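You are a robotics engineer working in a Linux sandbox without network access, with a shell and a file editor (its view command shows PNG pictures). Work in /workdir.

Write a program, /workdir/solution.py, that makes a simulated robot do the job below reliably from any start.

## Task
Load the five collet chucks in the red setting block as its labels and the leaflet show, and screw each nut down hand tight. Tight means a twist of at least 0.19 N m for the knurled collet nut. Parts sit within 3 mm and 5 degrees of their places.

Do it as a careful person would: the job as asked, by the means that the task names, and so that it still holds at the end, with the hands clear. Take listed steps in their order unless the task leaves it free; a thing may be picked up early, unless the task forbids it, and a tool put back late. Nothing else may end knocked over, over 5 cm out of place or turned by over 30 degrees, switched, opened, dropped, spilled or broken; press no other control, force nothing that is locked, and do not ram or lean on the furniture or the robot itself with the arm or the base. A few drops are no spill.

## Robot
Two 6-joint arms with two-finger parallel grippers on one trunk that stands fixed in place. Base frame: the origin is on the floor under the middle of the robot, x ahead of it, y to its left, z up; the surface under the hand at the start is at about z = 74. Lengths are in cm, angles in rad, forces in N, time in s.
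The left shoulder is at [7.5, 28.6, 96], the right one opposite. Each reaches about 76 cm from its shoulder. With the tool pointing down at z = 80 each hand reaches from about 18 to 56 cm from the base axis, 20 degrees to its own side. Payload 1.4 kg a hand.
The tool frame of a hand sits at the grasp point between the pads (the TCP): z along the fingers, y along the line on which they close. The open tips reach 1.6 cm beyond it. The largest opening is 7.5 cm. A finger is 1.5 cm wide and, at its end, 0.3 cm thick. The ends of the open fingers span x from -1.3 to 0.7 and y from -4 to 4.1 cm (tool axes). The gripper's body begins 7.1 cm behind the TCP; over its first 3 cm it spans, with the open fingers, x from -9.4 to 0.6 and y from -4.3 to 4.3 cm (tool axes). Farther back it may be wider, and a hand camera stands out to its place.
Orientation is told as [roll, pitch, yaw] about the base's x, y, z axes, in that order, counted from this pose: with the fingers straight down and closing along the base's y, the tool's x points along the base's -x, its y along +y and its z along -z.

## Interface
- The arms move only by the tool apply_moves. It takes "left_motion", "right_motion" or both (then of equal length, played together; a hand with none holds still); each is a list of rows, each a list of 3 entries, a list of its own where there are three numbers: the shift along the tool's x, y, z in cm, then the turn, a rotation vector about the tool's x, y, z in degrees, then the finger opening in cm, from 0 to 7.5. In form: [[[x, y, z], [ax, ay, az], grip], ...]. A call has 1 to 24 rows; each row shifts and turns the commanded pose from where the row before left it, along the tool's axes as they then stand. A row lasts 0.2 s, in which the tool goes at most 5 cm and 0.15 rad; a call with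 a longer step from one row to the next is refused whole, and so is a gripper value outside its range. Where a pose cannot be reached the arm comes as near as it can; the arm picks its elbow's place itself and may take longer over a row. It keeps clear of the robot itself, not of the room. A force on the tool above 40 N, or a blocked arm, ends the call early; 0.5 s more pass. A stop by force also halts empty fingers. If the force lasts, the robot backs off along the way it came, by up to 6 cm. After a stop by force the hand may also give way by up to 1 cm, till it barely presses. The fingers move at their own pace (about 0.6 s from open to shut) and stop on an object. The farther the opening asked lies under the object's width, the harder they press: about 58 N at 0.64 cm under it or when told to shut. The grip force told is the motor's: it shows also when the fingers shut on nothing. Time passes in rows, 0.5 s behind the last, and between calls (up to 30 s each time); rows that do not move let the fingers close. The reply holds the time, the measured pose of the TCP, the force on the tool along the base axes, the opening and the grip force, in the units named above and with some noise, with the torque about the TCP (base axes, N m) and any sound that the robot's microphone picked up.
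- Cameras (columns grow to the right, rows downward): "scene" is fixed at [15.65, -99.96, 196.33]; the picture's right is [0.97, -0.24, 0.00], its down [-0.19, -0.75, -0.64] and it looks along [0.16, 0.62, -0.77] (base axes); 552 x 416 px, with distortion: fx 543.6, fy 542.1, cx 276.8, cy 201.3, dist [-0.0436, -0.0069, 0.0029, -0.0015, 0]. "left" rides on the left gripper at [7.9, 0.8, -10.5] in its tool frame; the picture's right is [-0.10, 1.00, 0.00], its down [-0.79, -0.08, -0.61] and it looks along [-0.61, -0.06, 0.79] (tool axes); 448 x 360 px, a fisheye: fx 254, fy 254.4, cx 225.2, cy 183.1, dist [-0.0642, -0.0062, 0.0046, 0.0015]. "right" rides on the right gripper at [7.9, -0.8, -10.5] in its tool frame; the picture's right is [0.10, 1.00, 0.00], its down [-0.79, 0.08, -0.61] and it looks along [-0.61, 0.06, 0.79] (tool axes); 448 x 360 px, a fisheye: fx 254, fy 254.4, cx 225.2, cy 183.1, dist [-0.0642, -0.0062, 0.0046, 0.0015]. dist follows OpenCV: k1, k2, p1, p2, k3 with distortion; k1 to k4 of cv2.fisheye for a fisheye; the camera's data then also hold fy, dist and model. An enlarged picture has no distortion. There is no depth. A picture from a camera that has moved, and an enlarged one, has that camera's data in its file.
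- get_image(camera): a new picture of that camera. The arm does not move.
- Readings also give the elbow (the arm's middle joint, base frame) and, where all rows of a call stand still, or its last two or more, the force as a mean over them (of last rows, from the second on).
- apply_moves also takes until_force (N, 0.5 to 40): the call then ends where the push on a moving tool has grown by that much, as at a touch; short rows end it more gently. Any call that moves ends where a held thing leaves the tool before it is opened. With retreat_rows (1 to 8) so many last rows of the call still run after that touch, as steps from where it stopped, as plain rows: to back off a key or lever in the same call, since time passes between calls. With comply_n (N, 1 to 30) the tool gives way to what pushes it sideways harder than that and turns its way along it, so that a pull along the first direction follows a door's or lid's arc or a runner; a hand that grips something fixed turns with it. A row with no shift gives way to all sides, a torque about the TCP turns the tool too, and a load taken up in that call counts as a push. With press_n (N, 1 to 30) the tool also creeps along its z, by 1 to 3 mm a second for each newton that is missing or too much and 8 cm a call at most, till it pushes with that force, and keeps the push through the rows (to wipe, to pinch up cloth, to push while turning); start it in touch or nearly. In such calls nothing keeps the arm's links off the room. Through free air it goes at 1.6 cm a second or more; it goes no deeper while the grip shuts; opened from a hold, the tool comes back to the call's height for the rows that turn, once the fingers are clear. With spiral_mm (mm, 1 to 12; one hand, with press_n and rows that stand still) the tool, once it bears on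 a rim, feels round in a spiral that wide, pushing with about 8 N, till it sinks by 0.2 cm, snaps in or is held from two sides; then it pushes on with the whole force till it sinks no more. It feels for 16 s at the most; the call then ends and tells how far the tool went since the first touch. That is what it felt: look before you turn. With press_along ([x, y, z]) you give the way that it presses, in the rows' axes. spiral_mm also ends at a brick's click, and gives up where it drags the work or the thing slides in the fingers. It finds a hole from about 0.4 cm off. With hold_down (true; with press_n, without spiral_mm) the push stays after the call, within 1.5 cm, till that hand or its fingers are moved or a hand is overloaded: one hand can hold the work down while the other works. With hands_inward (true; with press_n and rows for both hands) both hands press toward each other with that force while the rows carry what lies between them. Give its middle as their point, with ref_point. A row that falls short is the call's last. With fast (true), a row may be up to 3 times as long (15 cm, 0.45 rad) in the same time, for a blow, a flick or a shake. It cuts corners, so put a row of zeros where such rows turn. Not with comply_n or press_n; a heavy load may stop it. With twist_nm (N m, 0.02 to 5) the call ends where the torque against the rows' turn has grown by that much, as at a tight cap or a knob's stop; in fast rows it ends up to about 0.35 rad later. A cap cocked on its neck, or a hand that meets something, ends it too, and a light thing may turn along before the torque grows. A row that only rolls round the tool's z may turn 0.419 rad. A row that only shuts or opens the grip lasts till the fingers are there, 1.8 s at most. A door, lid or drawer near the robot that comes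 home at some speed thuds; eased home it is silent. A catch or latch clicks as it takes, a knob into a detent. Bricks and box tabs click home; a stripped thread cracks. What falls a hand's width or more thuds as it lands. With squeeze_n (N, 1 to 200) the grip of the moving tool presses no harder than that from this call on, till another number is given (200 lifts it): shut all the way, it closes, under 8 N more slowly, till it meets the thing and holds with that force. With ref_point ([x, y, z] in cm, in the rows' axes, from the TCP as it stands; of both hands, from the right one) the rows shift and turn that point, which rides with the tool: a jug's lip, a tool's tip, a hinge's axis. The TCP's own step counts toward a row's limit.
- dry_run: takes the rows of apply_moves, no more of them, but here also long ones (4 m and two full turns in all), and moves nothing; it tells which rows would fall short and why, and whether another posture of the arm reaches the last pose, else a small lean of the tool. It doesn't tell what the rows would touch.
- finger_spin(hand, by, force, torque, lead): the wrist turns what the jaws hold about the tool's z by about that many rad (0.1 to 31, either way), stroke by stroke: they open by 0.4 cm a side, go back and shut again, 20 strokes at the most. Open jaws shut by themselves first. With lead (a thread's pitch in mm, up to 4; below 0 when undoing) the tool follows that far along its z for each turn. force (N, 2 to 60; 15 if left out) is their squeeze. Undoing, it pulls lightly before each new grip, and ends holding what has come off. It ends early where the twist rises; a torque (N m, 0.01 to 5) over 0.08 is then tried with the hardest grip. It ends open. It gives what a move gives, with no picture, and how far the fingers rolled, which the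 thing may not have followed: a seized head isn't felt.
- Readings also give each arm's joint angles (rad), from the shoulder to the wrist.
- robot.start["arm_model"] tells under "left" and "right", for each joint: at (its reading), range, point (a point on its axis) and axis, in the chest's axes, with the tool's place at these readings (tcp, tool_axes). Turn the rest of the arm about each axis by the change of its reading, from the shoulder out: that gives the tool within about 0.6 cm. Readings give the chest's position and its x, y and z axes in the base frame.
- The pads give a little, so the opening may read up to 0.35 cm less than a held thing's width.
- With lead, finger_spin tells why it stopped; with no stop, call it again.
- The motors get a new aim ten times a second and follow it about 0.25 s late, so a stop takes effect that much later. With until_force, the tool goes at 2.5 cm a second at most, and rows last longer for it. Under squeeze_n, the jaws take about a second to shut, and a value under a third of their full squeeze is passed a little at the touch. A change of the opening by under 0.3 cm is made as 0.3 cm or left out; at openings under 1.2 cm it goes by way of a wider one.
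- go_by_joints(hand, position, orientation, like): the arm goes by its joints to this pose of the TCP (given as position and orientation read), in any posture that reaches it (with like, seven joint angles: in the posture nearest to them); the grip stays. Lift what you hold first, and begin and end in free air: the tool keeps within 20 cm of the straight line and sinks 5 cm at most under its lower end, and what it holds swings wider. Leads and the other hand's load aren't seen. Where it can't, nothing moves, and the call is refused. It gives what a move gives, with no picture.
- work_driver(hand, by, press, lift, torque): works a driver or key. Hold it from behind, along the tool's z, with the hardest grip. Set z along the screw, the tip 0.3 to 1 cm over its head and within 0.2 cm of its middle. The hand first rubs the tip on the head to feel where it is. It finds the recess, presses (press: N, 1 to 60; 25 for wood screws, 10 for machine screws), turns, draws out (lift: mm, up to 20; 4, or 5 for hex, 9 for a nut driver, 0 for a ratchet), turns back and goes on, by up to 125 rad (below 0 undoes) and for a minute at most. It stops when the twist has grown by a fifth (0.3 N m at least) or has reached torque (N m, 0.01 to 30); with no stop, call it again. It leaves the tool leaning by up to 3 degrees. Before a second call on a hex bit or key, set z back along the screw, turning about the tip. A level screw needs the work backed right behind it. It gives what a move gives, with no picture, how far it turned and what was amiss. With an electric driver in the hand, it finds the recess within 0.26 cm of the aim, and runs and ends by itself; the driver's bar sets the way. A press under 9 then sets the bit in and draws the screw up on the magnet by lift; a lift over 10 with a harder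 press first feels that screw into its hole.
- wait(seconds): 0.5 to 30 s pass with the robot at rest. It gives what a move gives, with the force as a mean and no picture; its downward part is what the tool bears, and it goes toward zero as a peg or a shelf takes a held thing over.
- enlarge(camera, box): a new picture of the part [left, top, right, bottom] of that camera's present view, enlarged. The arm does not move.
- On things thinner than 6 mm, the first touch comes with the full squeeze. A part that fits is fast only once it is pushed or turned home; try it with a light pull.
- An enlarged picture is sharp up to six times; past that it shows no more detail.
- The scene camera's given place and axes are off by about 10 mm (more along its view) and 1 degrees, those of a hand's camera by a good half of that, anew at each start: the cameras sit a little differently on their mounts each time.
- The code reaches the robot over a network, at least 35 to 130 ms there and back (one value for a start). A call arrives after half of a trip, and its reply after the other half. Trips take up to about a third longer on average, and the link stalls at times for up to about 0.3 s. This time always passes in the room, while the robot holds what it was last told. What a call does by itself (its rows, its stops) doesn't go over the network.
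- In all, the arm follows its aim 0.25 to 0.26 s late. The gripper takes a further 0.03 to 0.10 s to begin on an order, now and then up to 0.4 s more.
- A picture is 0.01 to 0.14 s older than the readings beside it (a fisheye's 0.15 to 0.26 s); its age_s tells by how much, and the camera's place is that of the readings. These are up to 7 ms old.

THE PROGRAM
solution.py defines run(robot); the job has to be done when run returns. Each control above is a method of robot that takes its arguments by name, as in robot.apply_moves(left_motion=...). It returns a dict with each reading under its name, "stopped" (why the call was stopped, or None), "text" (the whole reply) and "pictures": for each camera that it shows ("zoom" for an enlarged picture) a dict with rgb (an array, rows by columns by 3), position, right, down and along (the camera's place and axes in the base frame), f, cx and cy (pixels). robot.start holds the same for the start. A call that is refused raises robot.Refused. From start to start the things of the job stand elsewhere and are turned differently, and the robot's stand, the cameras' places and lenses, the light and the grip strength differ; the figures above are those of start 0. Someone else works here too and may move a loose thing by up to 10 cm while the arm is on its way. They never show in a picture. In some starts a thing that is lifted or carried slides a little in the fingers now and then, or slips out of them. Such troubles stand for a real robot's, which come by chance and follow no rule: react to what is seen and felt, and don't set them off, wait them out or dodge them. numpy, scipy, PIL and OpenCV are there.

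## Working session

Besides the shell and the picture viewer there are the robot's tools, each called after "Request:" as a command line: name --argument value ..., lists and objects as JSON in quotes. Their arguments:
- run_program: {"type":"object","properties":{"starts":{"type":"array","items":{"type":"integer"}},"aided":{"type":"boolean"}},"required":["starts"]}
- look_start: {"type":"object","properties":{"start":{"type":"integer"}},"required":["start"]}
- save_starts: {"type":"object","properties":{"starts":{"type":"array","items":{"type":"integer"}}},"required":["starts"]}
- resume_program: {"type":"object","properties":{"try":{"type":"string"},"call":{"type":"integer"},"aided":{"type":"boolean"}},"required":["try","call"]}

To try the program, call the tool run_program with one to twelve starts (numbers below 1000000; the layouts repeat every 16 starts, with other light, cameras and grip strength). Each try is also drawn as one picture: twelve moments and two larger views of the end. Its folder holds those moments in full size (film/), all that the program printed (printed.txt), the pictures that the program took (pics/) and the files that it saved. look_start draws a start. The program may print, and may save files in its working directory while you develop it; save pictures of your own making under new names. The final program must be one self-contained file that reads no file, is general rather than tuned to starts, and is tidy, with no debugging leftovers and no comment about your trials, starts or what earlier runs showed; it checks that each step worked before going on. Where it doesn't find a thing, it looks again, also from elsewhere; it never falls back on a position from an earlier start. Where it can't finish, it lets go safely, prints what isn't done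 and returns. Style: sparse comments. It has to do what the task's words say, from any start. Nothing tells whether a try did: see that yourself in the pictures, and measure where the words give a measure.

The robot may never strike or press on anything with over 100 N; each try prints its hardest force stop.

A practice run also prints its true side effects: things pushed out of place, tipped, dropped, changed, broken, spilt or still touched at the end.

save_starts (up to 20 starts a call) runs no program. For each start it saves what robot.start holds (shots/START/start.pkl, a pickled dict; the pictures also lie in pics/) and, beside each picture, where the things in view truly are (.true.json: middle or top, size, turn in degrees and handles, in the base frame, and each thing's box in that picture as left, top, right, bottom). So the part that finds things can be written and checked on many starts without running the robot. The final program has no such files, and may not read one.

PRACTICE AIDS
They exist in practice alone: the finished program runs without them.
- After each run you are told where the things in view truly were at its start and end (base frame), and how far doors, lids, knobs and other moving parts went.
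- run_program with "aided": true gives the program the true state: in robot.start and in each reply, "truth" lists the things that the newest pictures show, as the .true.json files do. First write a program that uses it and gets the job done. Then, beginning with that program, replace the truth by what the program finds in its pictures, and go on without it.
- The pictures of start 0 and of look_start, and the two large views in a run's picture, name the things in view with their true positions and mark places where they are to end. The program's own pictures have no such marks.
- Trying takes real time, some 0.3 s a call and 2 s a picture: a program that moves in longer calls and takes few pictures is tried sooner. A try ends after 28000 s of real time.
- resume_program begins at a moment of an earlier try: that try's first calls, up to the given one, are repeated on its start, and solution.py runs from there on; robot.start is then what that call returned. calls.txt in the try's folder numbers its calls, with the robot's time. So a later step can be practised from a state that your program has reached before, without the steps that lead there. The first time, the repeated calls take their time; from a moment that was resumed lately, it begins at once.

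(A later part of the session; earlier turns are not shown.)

```bash
cd /workdir/dev; cat mock.py ed.py st.py par.sh m.py; cat util.py
```

```text
"""Kinematic stand-in: no physics, no pictures. usage: mock.py S...  (runs /workdir/solution.py on stored worlds)"""
import sys,os,pickle,types,importlib.util,time
os.environ['OMP_NUM_THREADS']=os.environ['OPENBLAS_NUM_THREADS']='1'
import numpy as np
def loadsol(path='/workdir/solution.py'):
    spec=importlib.util.spec_from_file_location('solution',path);m=importlib.util.module_from_spec(spec);sys.modules['solution']=m;spec.loader.exec_module(m);return m
class Refused(Exception):pass
class Mock:
    Refused=Refused
    def __init__(s,m):
        s.m=m;s.start=pickle.load(open('/workdir/shots/0/start.pkl','rb'));arms=[m.Arm(h,s.start) for h in('left','right')]
        s.pose={a.name:a.read.copy() for a in arms};s.w={a.name:a.width for a in arms};s.t=0;s.job=None
        s.mount={a.name:a.given_mount for a in arms};s.twisted=0;s.pics=0;s.tight=set()
    def reply(s,stopped=None):
        r=dict(clock=s.t,stopped=stopped,text='clock')
        for h,p in s.pose.items():
            a=[a for a in s.job.arms if a.name==h][0]
            if a.weight:
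                q=a.inverse(a.root@s.m.inverse(a.given_root)@p)[0];p=a.given_root@s.m.inverse(a.root)@a.forward(q+s.m.YIELD*a.weight*a.leverage(q))
            r[h+'_position']=p[:3,3].tolist();r[h+'_orientation']=s.m.Rotation.from_matrix(p[:3,:3]@s.m.DOWN).as_euler('xyz').tolist();r[h+'_width']=s.w[h]
            r[h+'_ft_force']=[0,0,0];r[h+'_torque']=[0,0,0];r[h+'_grasp_force']=0
        s.last=r;return r
    def wait(s,seconds):s.t+=seconds;return s.reply()
    def apply_moves(s,**k):
        stopped=None
        for h in s.pose:
            rows=k.get(h+'_motion')
            if rows is None:continue
            if not 1<=len(rows)<=24:raise Refused('rows')
            for d,a,g in rows:
                roll=np.hypot(*a[:2])<1e-6
                if np.linalg.norm(d)>5 or np.linalg.norm(a)>np.degrees(.419 if roll else .15) or not 0<=g<=7.5:raise Refused(f'row {d} {a} {g}')
                if k.get('twist_nm')==.35:
                    s.twisted+=np.radians(np.linalg.norm(a))
                    if s.twisted>25:stopped='the torque grew';break
                s.pose[h]=s.pose[h]@s.m.nudge(np.r_[d,np.radians(a)])
            if g>0:s.w[h]=g
            elif len(rows)==1 and 'squeeze_n' in k:
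                arm=[a for a in s.job.arms if a.name==h][0];p=arm.tool[:3,3];s.t+=1
                t=min((t for t in s.job.things if len(t.shape.outline)),key=lambda t:s.m.norm(s.m.carry(t.pose,np.outer(np.linspace(.2,.95,12)*t.shape.length,s.m.Z))-p).min()+(.4 if t.kind=='cutter' else 0)-.8*(t.kind=='nut'))
                s.w[h]=min([g[1] for g in s.m.grip_places(t.kind,t.shape)],key=lambda w:abs(w+s.m.SPARE-s.w[h]))-.1
            n=len(rows)
        s.t+=.2*n+.6;return s.reply(stopped)
    def enlarge(s,camera,box):
        s.t+=.15;r=s.reply();a=[a for a in s.job.arms if a.name==camera][0];c=a.pose_in(r)@s.mount[camera];s.pics+=1
        r['pictures']={'zoom':dict(rgb=np.full((448,448,3),128,np.uint8),f=250,cx=224,cy=224,position=c[:3,3],right=c[:3,0],down=c[:3,1],along=c[:3,2])};return r
def play(s):
    m=loadsol();r=Mock(m);m.fit=lambda *a,**k:.8
    os.makedirs(f'/tmp/m/{s}',exist_ok=True);os.chdir(f'/tmp/m/{s}');os.system('rm -f *')
    class J(m.spied(m.Job)):
        def note(self,tag,views=(),things=(),*w): super().note(tag,(),(),*w)
        def save(self,tag=''):pass
        def locate(self,part,seat,heights):
            h,v=super().locate(part,seat,heights)
            if part.kind=='nut' and r.twisted>25:r.twisted=0;h=-m.NUT_TRAVEL;part.pose=seat.pose(h)
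            if part.kind=='chuck' and part not in r.tight:r.tight.add(part);h=.85
            return h,v
        def search(self,kind): raise m.Trouble('search')
    j=r.job=J(r);j.things=m.unflat(pickle.load(open(f'/workdir/keep/world{s}.pkl','rb')),{});j.bench=np.load(f'/workdir/keep/bench{s}.npy')
    j.stations=[m.Station(j.things[0],p,z) for p,z in zip(m.POCKETS,m.SIZES)]
    from util import truth
    T=truth(s);off=np.r_[j.things[2].foot[:2]-[u for u in T if 'purple' in u['name']][0]['centre'][:2],0]
    for u in T:
        if u['name']=='collet chuck' and min(m.norm(t.middle-off-u['centre']) for t in j.things)>2:
            j.things.append(m.new_part('chuck',0,m.lying(m.CHUCK,u['centre']+off,np.radians(u.get('turn',0)),np.radians(90-u['tilt']))))
    t0=time.process_time();j.work();L=open('log.txt').read()
    print(s,'sim %.0f calls %d pics %d cpu %.0f moves %d trouble %d'%(r.t,j.robot.n,r.pics,time.process_time()-t0,L.count('MOVE'),L.count('TROUBLE')),set(l.split('TROUBLE')[1] for l in L.splitlines() if 'TROUBLE' in l),flush=True)
if __name__=='__main__':
    for s in sys.argv[1:]:play(int(s))
def sub(f,a,b,n=1):
    import glob
    p=glob.glob('/workdir/dev/src/'+f+'*')[0];s=open(p).read();assert s.count(a)>=1,(f,a);assert n==0 or s.count(a)==1,('many',f,a);open(p,'w').write(s.replace(a,b))
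def redo(f,name,new):
    """replace a whole def (top-level or method) by name"""
    import glob,re
    p=glob.glob('/workdir/dev/src/'+f+'*')[0];s=open(p).read()
    m=re.search(r'^( *)def %s\(.*?\n(?=\n*(?:\1\S|\S|\Z))'%name,s,re.S|re.M);assert m,name
    open(p,'w').write(s[:m.start()]+new.strip('\n')+'\n'*bool(new.strip())+s[m.end():])
"""st.py RUNPREFIX: one line per MOVE"""
import sys,glob,re
for d in sorted(sum((glob.glob(f'/workdir/runs/{p}*') for p in sys.argv[1:]),[])):
    print('==',d.split('/')[-1]);cur=None;t0=0
    for l in open(d+'/log.txt'):
        m=re.match(r'\[(\d+) t(\d+) r(\d+) c(\d+)\] (n\d+_)?(\w+) ?(.*)',l)
        if not m:
            if 'SOUND' in l or 'Error' in l: print(' !'+l.strip()[:70],end='')
            continue
        n,t,r,c,pic,tag,w=m.groups();v=w.replace('[',' ').replace(']',' ').split()
        if tag=='MOVE':
            k=re.match(r'(\w+)@\[(.*?)\] (\w)\w+ (\S+) to (\w+) \[.*\] (\S+) (\S+)',w);p=k[2].split()
            print(f"\n{n} {k[1]}({float(p[0]):.0f},{float(p[1]):.0f}){k[3]} c{float(k[4]):.1f}>{k[5][:2]} g{float(k[6]):.1f}/{float(k[7]):.0f}",end='')
        elif tag=='pregrasp': print(f" p{v[0][2:]}",end='')
        elif tag=='hold':
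            big=max(abs(float(x)) for x in v[1:4]);print(f" h{v[0][2:]}"+(f"({big:.1f})" if big>.5 else ''),end='')
        elif tag=='guide' and float(v[0])<.5: print(f" G{v[0][2:]}",end='')
        elif tag=='locate': print(f" L{v[0][2:]}/{v[1][2:]}z{float(v[4]):.2f}",end='')
        elif tag=='slot': print(f" s{float(v[0]):.0f}",end='')
        elif tag=='surround': print(f" S{float(v[2]):.0f}",end='')
        elif tag=='twist': print('|' if 'torque' in w else 'x' if 'left the' in w else '.',end='')
        elif tag=='tightened': print(f" T{v[1]}",end='')
        elif tag=='TROUBLE': print(' !!'+re.sub(r'stopped in row \d+ \(\w+ hand\): |; the commanded.*','',w),end='')
        elif tag in('inspect','found','sweep'): print(f" <{tag}{pic or ''}{w[w.rfind('missing'):] if tag=='found' else ''}>",end='')
        elif tag=='END': print(f"\nEND t{t} r{r} c{c}",end='')
    print()
#!/bin/bash
# par.sh script.py : runs on layouts 16..31 in two processes
timeout 550 python3 $1 16 17 18 19 20 21 22 23 > /tmp/p1.txt 2>&1 &
timeout 550 python3 $1 24 25 26 27 28 29 30 31 > /tmp/p2.txt 2>&1; wait; cat /tmp/p1.txt /tmp/p2.txt
import sys,glob,cv2,numpy as np
d=sys.argv[1];cols=int(sys.argv[2]);ims=[]
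for k in sys.argv[3:]:
    for f in sorted(glob.glob(f'/workdir/runs/{d}/n{int(k):03d}_*.jpg')):
        im=cv2.imread(f)
        for j in range(im.shape[1]//448):
            x=im[:,448*j:448*j+448].copy();cv2.putText(x,f.split('/')[-1][:-4],(4,16),0,.55,(0,255,255),2);ims.append(x)
ims+=[ims[0]*0]*(-len(ims)%cols)
m=np.vstack([np.hstack(ims[i:i+cols]) for i in range(0,len(ims),cols)])
sc=min(1,1500/m.shape[1]);cv2.imwrite('/tmp/a.png',cv2.resize(m,None,fx=sc,fy=sc,interpolation=cv2.INTER_AREA))
import pickle,json,glob,os
os.environ['OMP_NUM_THREADS']='1';os.environ['OPENBLAS_NUM_THREADS']='1'
from sol import *
import warnings;warnings.filterwarnings('ignore')
np.set_printoptions(precision=2,suppress=True,linewidth=200)
def load(run):
    s=int(run.split('start')[1]);st=pickle.load(open(f'/workdir/shots/{s%16}/start.pkl','rb'))
    arms={h:Arm(h,st) for h in('left','right')};V=[]
    for e in pickle.load(open(run+'/log.pkl','rb')):
        a=arms[e['h']];a.play=e['play'];a.width=e['width'];v=View(e['pic'],a);v.fingers=finger_things(v.tool,v.width);v.tag=e['tag'];v.all=e['joints'];V.append(v)
    return list(arms.values()),V
def truth(s):
    th={}
    for f in glob.glob(f'/workdir/shots/{s%16}/pics/*.true.json'):
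        for t in json.load(open(f))['things']: th[(t['name'],tuple(t['centre']))]=t
    return list(th.values())
def moves(run):
    out=[]
    with open(f"/workdir/runs/{run}/moves.pkl","rb") as f:
        while True:
            try: out.append(pickle.load(f))
            except EOFError: return out
def mont(ims,cols,out='/tmp/a.png',scale=1):
    H=max(i.shape[0] for i in ims);W=max(i.shape[1] for i in ims);rows=-(-len(ims)//cols);m=np.zeros((rows*H,cols*W,3),np.uint8)
    for k,i in enumerate(ims):
        if i.ndim==2:i=np.dstack([i]*3)
        m[k//cols*H:k//cols*H+i.shape[0],k%cols*W:k%cols*W+i.shape[1]]=i
    if scale!=1:m=cv2.resize(m,None,fx=scale,fy=scale,interpolation=cv2.INTER_AREA if scale<1 else cv2.INTER_CUBIC)
    cv2.imwrite(out,m[:,:,::-1])
class FV(View):
    def __init__(s,e,arm=None):
        s.rgb=e['rgb'];s.f=e['f'];s.centre=e['centre'];s.pose=e['pose'].copy();s.size=np.array(s.rgb.shape[1::-1]);s.tag=e.get('tag');s.e=e;s.arm=arm
        s.fingers=[];s.joints=e.get('joints');s.play=e.get('play');s.width=e.get('width',7.5)
def geo(s):
    log,cal=pickle.load(open(f'/workdir/runs/006_start{s}/geo.pkl','rb'));st=pickle.load(open(f'/workdir/shots/{s%16}/start.pkl','rb'))
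    arms={h:Arm(h,st) for h in('left','right')}
    f=f'/tmp/geo{s}.pkl'
    if os.path.exists(f): return pickle.load(open(f,'rb'))
    V=[FV(e,arms[e['h']]) for e in log];level0(s,V[:24],list(arms.values()))
    for v in V[24:]: v.pose=v.arm.camera(v.joints,v.play)
    pickle.dump(V,open(f,'wb'));return V
def level0(s,S,arms):
    import copy
    for v in S: v.pose=v.arm.camera(v.joints,v.play)
    calibrate(S,arms);(pt,sh,rays),tips=calibrate.dbg;pt=list(pt);sh=list(sh);rays=list(rays);H=[]
    for t in truth(s):
        if 'collet' in t['name'].split()[-1] and t['tilt']==0 or 'nut' in t['name']:
            c0=np.r_[t['centre'][:2],t['foot_top_z'][0]];th=Thing('x',NUT if 'nut' in t['name'] else COLLETS[8],frame(pos=c0))
            vs=sorted([v for v in S if v.inside(v.project(c0),20) and v.project(c0)[1]<300],key=lambda v:norm(v.eye-c0))[:8]
            fit(th,vs,leeway(.8),1.5);i=max(pt)+1;H.append((i,c0[2]+th.shape.hull[2]))
            for v in vs:
                w=copy.copy(v)
                if fit(th,[w],leeway(0),.25,slack=.2)>.5: pt.append(i);sh.append(S.index(v));rays.append(w.own_rays(w.project(th.middle)))
    adjust(S,arms,(np.array(pt),np.array(sh),np.array(rays)),tips,np.repeat([.004,.002,.0012],4),H)
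def mosaic(S,o,ex,ey,xr,yr,res,k=5):
    xs=np.arange(xr[0],xr[1],1/res);ys=np.arange(yr[1],yr[0],-1/res);P=o+xs[None,:,None]*ex+ys[:,None,None]*ey;ims=[];W=[];n=np.cross(ex,ey)
    for v in S:
        uv=v.project(P).astype(np.float32);d=v.eye-P
        W.append(v.inside(uv)*(uv[...,1]<(300 if v.f<260 else 500))*np.maximum(d@n,0)*v.f/norm(d)**2*(-d@v.pose[:3,2]>3));ims.append(cv2.remap(v.rgb,uv,None,cv2.INTER_CUBIC))
    W=np.array(W);ims=np.array(ims);o=np.argsort(-W,0)[:k];sel=np.take_along_axis(ims,o[...,None],0).astype(np.float32);sel[np.take_along_axis(W,o,0)<=0]=np.nan
    return np.nan_to_num(np.nanmedian(sel,0)).astype(np.uint8)
def rectify(v,o,ex,ey,xr,yr,res=80,grid=0.5,gain=1,k=5):
    xs=np.arange(xr[0],xr[1],1/res);ys=np.arange(yr[1],yr[0],-1/res)
    P=o+xs[None,:,None]*ex+ys[:,None,None]*ey
    im=mosaic(v,o,ex,ey,xr,yr,res,k) if isinstance(v,list) else cv2.remap(v.rgb,v.project(P).astype(np.float32),None,cv2.INTER_CUBIC)
    if gain!=1: im=(255*(im/255.)**(1/gain)).astype(np.uint8)
    ov=im.copy()
    for x in np.arange(np.ceil(xr[0]/grid)*grid,xr[1],grid):
        c=int(round((x-xr[0])*res));cv2.line(ov,(c,0),(c,len(ys)),(0,255,0) if abs(x-round(x))<1e-6 else (0,160,255),1)
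    for y in np.arange(np.ceil(yr[0]/grid)*grid,yr[1],grid):
        c=int(round((yr[1]-y)*res));cv2.line(ov,(0,c),(len(xs),c),(0,255,0) if abs(y-round(y))<1e-6 else (0,160,255),1)
    im=cv2.addWeighted(im,.72,ov,.28,0)
    st=max(1,int(np.ceil(30/res)))
    for x in range(int(np.ceil(xr[0])),int(xr[1])+1,st): cv2.putText(im,str(x),(int((x-xr[0])*res)+2,12),0,.45,(255,0,255),1)
    for y in range(int(np.ceil(yr[0])),int(yr[1])+1,st): cv2.putText(im,str(y),(2,int((yr[1]-y)*res)-2),0,.45,(255,0,255),1)
    return im

def draw(v,things,blockers=(),sc=2,gain=1.5,crop=None):
    im=cv2.resize((255*(v.rgb/255.)**(1/gain)).astype(np.uint8),None,fx=sc,fy=sc,interpolation=cv2.INTER_CUBIC)
    for t in things:
        p=Probes(t,v,t.middle,list(blockers),300)
        for u in p.uv: cv2.circle(im,tuple(np.int32((u*sc+(sc-1)/2)*16)),14,(0,255,0) if t.kind!='collet' else (255,0,255),-1,cv2.LINE_AA,4)
    if crop:
        u=np.int32(v.project(things[0].middle)*sc);im=cv2.getRectSubPix(im,(crop,crop),tuple(map(float,u)))
    return im
def onz(v,uv,z):
    r=v.rays(uv);return v.eye+r*((z-v.eye[2])/r[...,2])[...,None]
def along(ax,pos,x=Z):
    y=unit(np.cross(ax,x));return frame(np.stack([np.cross(y,ax),y,ax],1),pos)
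```

```bash
cd /workdir/dev; python3 st.py 019 | cut -c1-260; ls /workdir/keep | head -40; ls /workdir/runs; df -h /workdir /tmp | cat
```

```text
== 019_start16
 <foundmissing ()>
37 chuck(42,38)l c1.1>8 g11.1/40 p72 h65(1.1) h69 L66/76z0.70 s-33 S-45. L68/75z0.78 s-37 S-56. L72/81z-0.08
89 chuck(43,1)r c1.1>9 g11.3/50 p82 h87 h85 L54/66z0.66 s-54 S-66. L63/65z0.80 s-32 S-51| L63/72z-0.02
143 chuck(28,-2)l c1.3>10 g10.3/90 p79 h57 h54 L74/60z0.70 s-13 S-25. L62/86z0.13
185 chuck(57,25)l c2.0>12 g11.2/100 p89 h66(1.4) h66 L70/77z0.69 s11 S24. L75/79z0.16
229 chuck(27,32)l c2.3>6 g12.0/70 p69 h79 h63 L74/64z0.70 s-71 S-83. L72/68z0.58 s5 S25| L68/67z-0.03
284 collet12(40,-8)r c0.3>12 g3.4/10 p85 h81 h85 L79/86z0.07
309 collet10(30,-43)r c0.4>10 g3.5/10 p81 h87 h70 h85 h85 L64/70z-0.22
339 collet9(57,-38)r c0.5>9 g3.4/20 p93 h84 h88 L79/89z0.10
365 collet6(64,-42)r c0.8>6 g3.3/30 p91 h78 h84 L81/90z0.09
387 collet8(58,-31)r c6.6>No g1.8/90 p87 h92
405 collet8(32,-27)r c1.1>8 g3.2/50 p91 h88(0.5) h92 h91 L76/86z0.03
436 cutter10(47,-33)r c0.1>10 g5.7/20 p83 h89 h88 h82 h85 L88/77z0.22
472 cutter9(48,-45)r c0.1>9 g5.7/20 p77 h92 h93 h95 h94 L84/84z0.14
505 cutter12(48,-41)r c0.1>12 g5.7/20 p58 h79 h77 L76/62z0.08
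529 cutter6(48,-37)r c0.3>6 g5.6/30 p81 h94 h91 L87/78z0.11
555 cutter8(48,-50)r c0.3>8 g5.3/30 p69 h79 h89 h93 L87/71z0.03
580 nut(62,-30)r c0.4>12 g2.0/20 p80 h57 h64 h64 h50 h53 L77/50z0.14 S-143...........x !!the held thing left the tool L86/71z-0.51 S-143.x !!the held thing left the tool L88/70z-0.56 S-143.x !!the held thing left the tool L86/71z-0.51 S-143x !!the held thing l
END t1318 r2336 c77
== 019_start17
 <foundmissing ()>
37 chuck(33,33)l c0.1>8 g11.0/20 p76 h71 h75 L71/74z0.68 s81 S94. L70/84z-0.03
78 chuck(39,59)l c0.6>9 g11.1/40 p80 h85 h86 L77/74z0.75 s1 S14. L65/74z0.68 s-59 S-78. L67/77z-0.18
129 chuck(53,38)l c1.9>10 g12.0/70 p75 h45(0.5) h66(2.2) h71 L81/66z0.68 s-79 S-91. L63/73z-0.17
175 chuck(27,20)l c1.3>No g11.9/90 p64 h47(3.7)
191 chuck(34,1)r c1.0>6 g10.4/80 p78 !!the arm was blocked h49(2.3)
215 chuck(33,-25)r c0.8>12 g10.4/70 p52 h55(1.7) h65(0.6) h68 L75/68z-0.14
243 chuck(40,26)l c1.8>No g10.4/100 p80 h80
261 chuck(31,7)l c0.7>6 g11.1/60 p84 h46(0.5) h55 h52 h52 h83(1.1) h82 L72/69z0.73 s81 S94. L61/85z0.04
319 collet10(34,-8)l c0.5>10 g3.4/20 p91 h86 h89 h91 L76/89z0.04
349 collet12(26,-19)r c0.6>12 g3.4/20 p81 h76 h78 L80/83z0.05
374 collet9(60,-4)r c1.1>9 g3.2/40 p93 h81 h93 L79/87z0.08
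398 collet6(62,-10)r c2.7>6 g3.4/60 p85 h72 h91 h91 h91 h73 h71 h72 h90 h82 L79/95z0.09
451 collet8(45,-24)r c5.4>No g1.1/130 p90 h87
467 collet8(32,-10)r c1.2>8 g2.9/60 p95 h71 h77 h75 L77/91z0.08
495 cutter10(51,-16)r c0.5>10 g5.5/40 p69 h86 h87 L75/72z0.25
521 cutter9(49,-28)r c0.5>9 g5.5/40 p84 h89 h89 L82/88z0.05
548 cutter12(50,-24)r c0.3>12 g5.6/30 p64 h90 h89 h91 h93 h93 L68/61z0.05
591 cutter6(50,-20)l c0.8>6 g5.5/50 p82 h85 h87 L88/81z0.12
616 cutter8(48,-32)r c0.8>8 g5.2/50 p77 h85 h88 h96 h91 h94 L86/79z0.04
659 nut(37,8)l c0.4>6 g2.0/20 p78 h68 h70 h64 h75 h77 L83/68z0.03 S-143............x !!the held thing left the tool L65/76z-0.53 S-143.x !!the held thing left the tool L83/75z-0.51 S-143......x !!the held thing left the tool L85/70z-0.56 S-143x !!the held thin
END t1620 r2936 c92
== 019_start23
 <foundmissing ()>
37 chuck(42,39)l c3.2>10 g10.8/80 p76 h60 h66 L63/76z-0.04
65 chuck(38,10)r c4.7>No g8.5/70 p74 h66 !TypeError: list indices must be integers or slices, not numpy.bool
END t148 r1496 c35
== 019_start30
 <foundmissing ()>
37 chuck(45,47)l c0.5>6 g11.1/40 p79 h70 h53 h63 h50 h85(1.4) h78 L60/75z0.59 s-48 S-60. L61/75z-0.16
96 chuck(37,37)l c0.5>8 g11.4/30 p80 h77 h79 L68/72z0.59 s84 S96. L68/76z-0.02
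138 chuck(49,14)r c0.6>12 g11.1/40 p70 h85 h68 h81 h68 h66 L68/75z0.71 s49 S61. L65/74z-0.03
195 chuck(33,15)r c1.3>9 g10.3/90 p77 h61 h75 L60/80z-0.15
219 chuck(35,6)r c0.8>10 g10.4/70 p66 h66(3.7) h65 L72/70z-0.22
247 collet12(47,-14)r c0.5>12 g3.4/20 p80 h69 h65 h62 L78/76z0.06
275 collet10(58,-24)r c0.8>10 g3.3/30 p87 h76 h87 L77/87z0.06
300 collet8(39,-6)l c0.8>8 g3.3/30 p93 h76 h53 h72 L76/89z0.06
330 collet9(46,-5)l c1.0>9 g3.2/40 p89 h74 h88 h79 h92 L78/88z0.06
364 collet6(39,-31)r c1.3>6 g3.1/50 p82 G49 h75 h94 L77/92z0.07
390 cutter10(53,-26)r c0.3>10 g5.6/30 p74 h84 h83 h85 h89 L77/77z0.23
425 cutter12(53,-34)r c0.3>12 g5.6/30 p68 h86 h92 h89 L68/63z0.05
455 cutter9(53,-38)r c0.5>9 g5.5/40 p96 h88 h86 h92 h93 h89 L78/86z0.09
495 cutter8(53,-42)r c0.8>8 g5.2/50 p71 h85 h86 h89 h92 L79/74z0.04
532 cutter6(53,-30)r c1.1>6 g5.4/60 p77 h78 h82 h78 h83 h80 L87/75z0.13
568 nut(36,-22)r c0.5>10 g1.9/30 p70 h70 h65 h69 h65 h65 L89/62z0.04 S-96...............x !!the held thing left the tool L79/60z-0.52 S-48............|...|| L86/69z-0.60 T2.14
756 nut(42,-13)l c0.6>6 g1.9/30 p73 h66 h72 h64 h69 L74/58z0.05 S-108..................|| L83/70z-0.64 T5.46
878 nut(50,-52)r c0.7>12 g1.9/30 p62 h63 h68 h61 h68 L87/58z0.01 S-108.................x !!the held thing left the tool L81/60z-0.65 S-108..|| L72/72z-0.54 T0.62
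1020 nut(48,2)l c0.9>8 g1.8/40 p70 h73 h70 h75 h76 L82/64z0.06 S-48.........................................|| L81/71z-0.57 T5.51
1234 nut(68,-24)r c0.9>9 g1.8/40 p54 h64(0.9) h69 h67 h76 h75 L87/59z0.01 S-84.................x !!the held thing left the tool L68/66z-0.57 S-60.......|| L79/75z-0.60 T1.32
END t2498 r4466 c96
bench16.npy
bench17.npy
bench18.npy
bench19.npy
bench20.npy
bench21.npy
bench22.npy
bench23.npy
bench24.npy
bench25.npy
bench26.npy
bench27.npy
bench28.npy
bench29.npy
bench30.npy
bench31.npy
world0.pkl
world11.pkl
world13.pkl
world16.pkl
world17.pkl
world18.pkl
world19.pkl
world20.pkl
world21.pkl
world22.pkl
world23.pkl
world24.pkl
world25.pkl
world26.pkl
world27.pkl
world28.pkl
world29.pkl
world30.pkl
world31.pkl
world4.pkl
world7.pkl
world9.pkl
002_start0
003_start0
004_start0
004_start1
004_start2
004_start3
005_start0
005_start1
005_start11
005_start13
005_start2
005_start3
005_start4
005_start5
005_start6
005_start7
005_start8
005_start9
006_start0
006_start1
007_start0
007_start11
007_start13
007_start9
008_start0
008_start13
008_start9
009_start0
010_start13
011_start9
012_start0
013_start13
014_start9
015_start16
015_start17
015_start18
015_start19
015_start20
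015_start21
015_start22
015_start23
015_start24
015_start25
015_start26
015_start27
017_start28
017_start29
017_start30
017_start31
018_start19
018_start21
019_start16
019_start17
019_start23
019_start30
Filesystem      Size  Used Avail Use% Mounted on
/dev/vda        252G  4.9G   77G   7% /
/dev/vda        252G  4.9G   77G   7% /
```

```bash
cd /workdir/dev; grep -n "twist\|tightened\|call.*twist" ../runs/019_start30/log.txt | sed -n 4,200p | cut -c1-170 | awk 'NR<30 || (NR>44 && NR<62)'; cat calls.py
```

```text
311:[609 t791 r1466 c76] twist 3.44 -96.00 -95.19 -0.09 [-4.1 -3.4  1. ] [ 0.   -0.01  0.06] None
312:[613 t802 r1485 c76] twist 3.48 -96.00 -95.59 -0.16 [-5.  -3.6 -0.1] [-0.04  0.    0.06] None
313:[617 t812 r1503 c76] twist 3.44 -96.00 -95.40 -0.05 [2.6 1.4 0.7] [0.04 0.03 0.12] None
314:[621 t823 r1518 c76] twist 3.40 -96.00 -95.60 -0.09 [-4.  -3.7 -0.4] [0.03 0.03 0.07] None
315:[625 t834 r1533 c76] twist 3.37 -96.00 -95.52 -0.01 [8.4 5.5 1. ] [-0.09  0.09  0.03] None
316:[629 t844 r1548 c76] twist 3.37 -96.00 -95.53 -0.02 [5.3 2.4 0. ] [-0.02  0.07  0.13] None
317:[633 t855 r1564 c76] twist 3.37 -96.00 -95.56 -0.05 [-2.7 -1.  -0.6] [0.01 0.04 0.1 ] None
318:[637 t866 r1581 c76] twist 3.37 -96.00 -95.58 -0.08 [-4.3 -3.3 -0.1] [-0.02  0.04  0.1 ] None
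319:[641 t876 r1597 c76] twist 3.37 -96.00 -95.35 -0.09 [ 5.5  4.  -0.1] [-0.03  0.07  0.08] None
320:[645 t887 r1610 c76] twist 3.37 -96.00 -95.31 -0.12 [-4.4 -3.4  0.5] [ 0.04 -0.01  0.08] None
321:[649 t898 r1625 c76] twist 3.37 -96.00 -95.47 -0.10 [-4.7 -4.2 -0.9] [-0.01  0.03  0.08] None
322:[653 t908 r1640 c76] twist 3.37 -96.00 -95.30 -0.09 [-3.9 -1.8 -0.1] [0.02 0.04 0.12] None
323:[657 t918 r1652 c76] twist 3.37 -96.00 -95.31 -0.13 [-3.9 -3.2 -0.3] [-0.04  0.03  0.08] None
324:[661 t929 r1666 c76] twist 3.37 -96.00 -95.63 -0.10 [-9.2 -4.9  0.3] [ 0.03 -0.06  0.09] None
325:[665 t940 r1680 c76] twist 3.37 -96.00 -95.48 -0.13 [-10.3  -6.7   1.4] [-0.01  0.    0.04] None
326:  call 669 apply_moves {'twist_nm': 0.35} -> stopped in row 19 (right hand): the held thing left the tool; the commanded pose is now the measured one
327:[669 t952 r1697 c76] twist 0.67 -96.00 -97.02 0.71 [2.5 1.6 1.6] [-0.03  0.02  0.  ] stopped in row 19 (right hand): the held thing left the tool; the commanded pose 
332:[682 t975 r1725 c77] twist 3.37 -48.00 -47.34 -0.03 [-4.4 -1.7  1.3] [ 0.02 -0.01  0.05] None
333:[686 t985 r1740 c77] twist 3.37 -48.00 -47.22 0.02 [-1.7 -2.9 -0.1] [-0.08  0.    0.07] None
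334:[690 t994 r1753 c77] twist 3.37 -48.00 -47.56 -0.07 [-2.2 -3.3 -0.8] [-0.01  0.01  0.08] None
335:[694 t1003 r1767 c77] twist 3.40 -48.00 -47.19 -0.00 [-1.8 -3.4 -0.3] [ 0.   -0.04  0.1 ] None
336:[698 t1012 r1781 c77] twist 3.40 -48.00 -47.15 -0.02 [-3.1 -2.7 -0.6] [ 0.07 -0.06  0.12] None
337:[702 t1021 r1799 c77] twist 3.40 -48.00 -47.45 -0.05 [-4.1 -3.6 -0.2] [ 0.08 -0.02  0.13] None
338:[706 t1030 r1816 c77] twist 3.40 -48.00 -47.46 -0.03 [-4.1 -4.6  0. ] [ 0.05 -0.04  0.12] None
339:[710 t1039 r1833 c77] twist 3.40 -48.00 -47.42 -0.03 [-1.7 -0.8 -0.3] [-0.04  0.06  0.05] None
340:[714 t1048 r1850 c77] twist 3.40 -48.00 -47.47 -0.03 [-2.6 -4.  -0.8] [0.01 0.01 0.11] None
341:[718 t1058 r1868 c78] twist 3.40 -48.00 -46.90 -0.04 [ 0.3 -1.4  0.6] [0.01 0.03 0.16] None
342:[722 t1067 r1887 c78] twist 3.40 -48.00 -46.99 -0.05 [-2.6 -2.8  1.1] [ 0.05 -0.01  0.13] None
343:[726 t1076 r1905 c78] twist 3.44 -48.00 -47.26 -0.03 [-4.5 -3.5 -0.4] [-0.05  0.02  0.08] None
380:[816 t1252 r2275 c82] twist 3.48 -108.00 -107.57 -0.12 [-6.2  1.6 -0.5] [0.01 0.03 0.12] None
381:[820 t1264 r2302 c82] twist 3.37 -108.00 -107.42 -0.11 [-11.5   2.1   1. ] [ 0.03 -0.2   0.08] None
382:[824 t1276 r2327 c82] twist 3.48 -108.00 -107.52 -0.10 [-12.6   2.1   0.3] [ 0.11 -0.17  0.08] None
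383:[828 t1288 r2356 c82] twist 3.37 -108.00 -107.57 -0.08 [-5.7  0.5  0.6] [ 0.05 -0.05  0.11] None
384:[832 t1300 r2385 c82] twist 3.48 -108.00 -107.72 -0.11 [-10.7   3.1   0.2] [-0.01 -0.1   0.06] None
385:[836 t1314 r2418 c82] twist 3.37 -108.00 -107.43 -0.08 [-11.4   2.8   0.8] [ 0.05 -0.18  0.07] None
386:[840 t1326 r2445 c82] twist 3.48 -108.00 -107.42 -0.11 [-6.7  0.7  0.3] [ 0.04 -0.18  0.08] None
387:[844 t1338 r2475 c82] twist 3.37 -108.00 -107.54 -0.09 [-6.2  1.4 -0.5] [ 0.01 -0.17  0.08] None
388:[848 t1351 r2508 c82] twist 3.44 -108.00 -106.70 -0.05 [-2.   0.1 -0.4] [ 0.03 -0.01  0.2 ] None
389:[852 t1365 r2539 c82] twist 3.18 -108.00 -108.48 0.04 [-2.8 -0.1  0.9] [ 0.01 -0.1   0.01] None
390:[856 t1379 r2570 c82] twist 3.40 -108.00 -106.79 -0.04 [-11.6   1.4   0.6] [ 0.08 -0.04  0.25] None
391:[860 t1395 r2605 c82] twist 3.40 -108.00 -106.51 -0.06 [-4.6  1.1 -0.1] [ 0.04 -0.04  0.19] None
392:[864 t1410 r2634 c82] twist 3.40 -108.00 -106.65 -0.08 [-10.2   1.8   0. ] [ 0.04 -0.17  0.26] None
393:  call 868 apply_moves {'twist_nm': 0.35} -> stopped in row 8 (left hand): the torque grew by the amount asked; the commanded pose is now the measured one
394:[868 t1419 r2651 c82] twist 3.40 -108.00 -29.57 -0.03 [-3.4  2.2 -2.1] [ 0.13 -0.06 -0.08] stopped in row 8 (left hand): the torque grew by the amount asked; the comm
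395:  call 872 apply_moves {'twist_nm': 0.35} -> stopped in row 4 (left hand): the torque grew by the amount asked; the commanded pose is now the measured one
396:[872 t1424 r2661 c82] twist 3.44 -108.00 -3.20 -0.05 [-7.1  4.4 -2.9] [ 0.04 -0.12 -0.12] stopped in row 4 (left hand): the torque grew by the amount asked; the comma
from util import *
import sys
M=moves(sys.argv[1])
for n,name,kw,r in (M if isinstance(M,list) else M.values()):
    if int(sys.argv[2])<=n<=int(sys.argv[3]):
        h=[h for h in('left','right') if h+'_motion' in kw]
        print(n,name,h,len(kw[h[0]+'_motion']) if h else '',{k:v for k,v in kw.items() if 'motion' not in k})
        for a in h: print('    ',np.array(r[a+'_position']),np.degrees(r[a+'_orientation']).round(),'F',np.array(r[a+'_ft_force']),'T',np.array(r[a+'_torque']),'w',r[a+'_width'],r[a+'_grasp_force'],np.array(r[a+'_joint angles']),(r['stopped'] or '')[:50])
```

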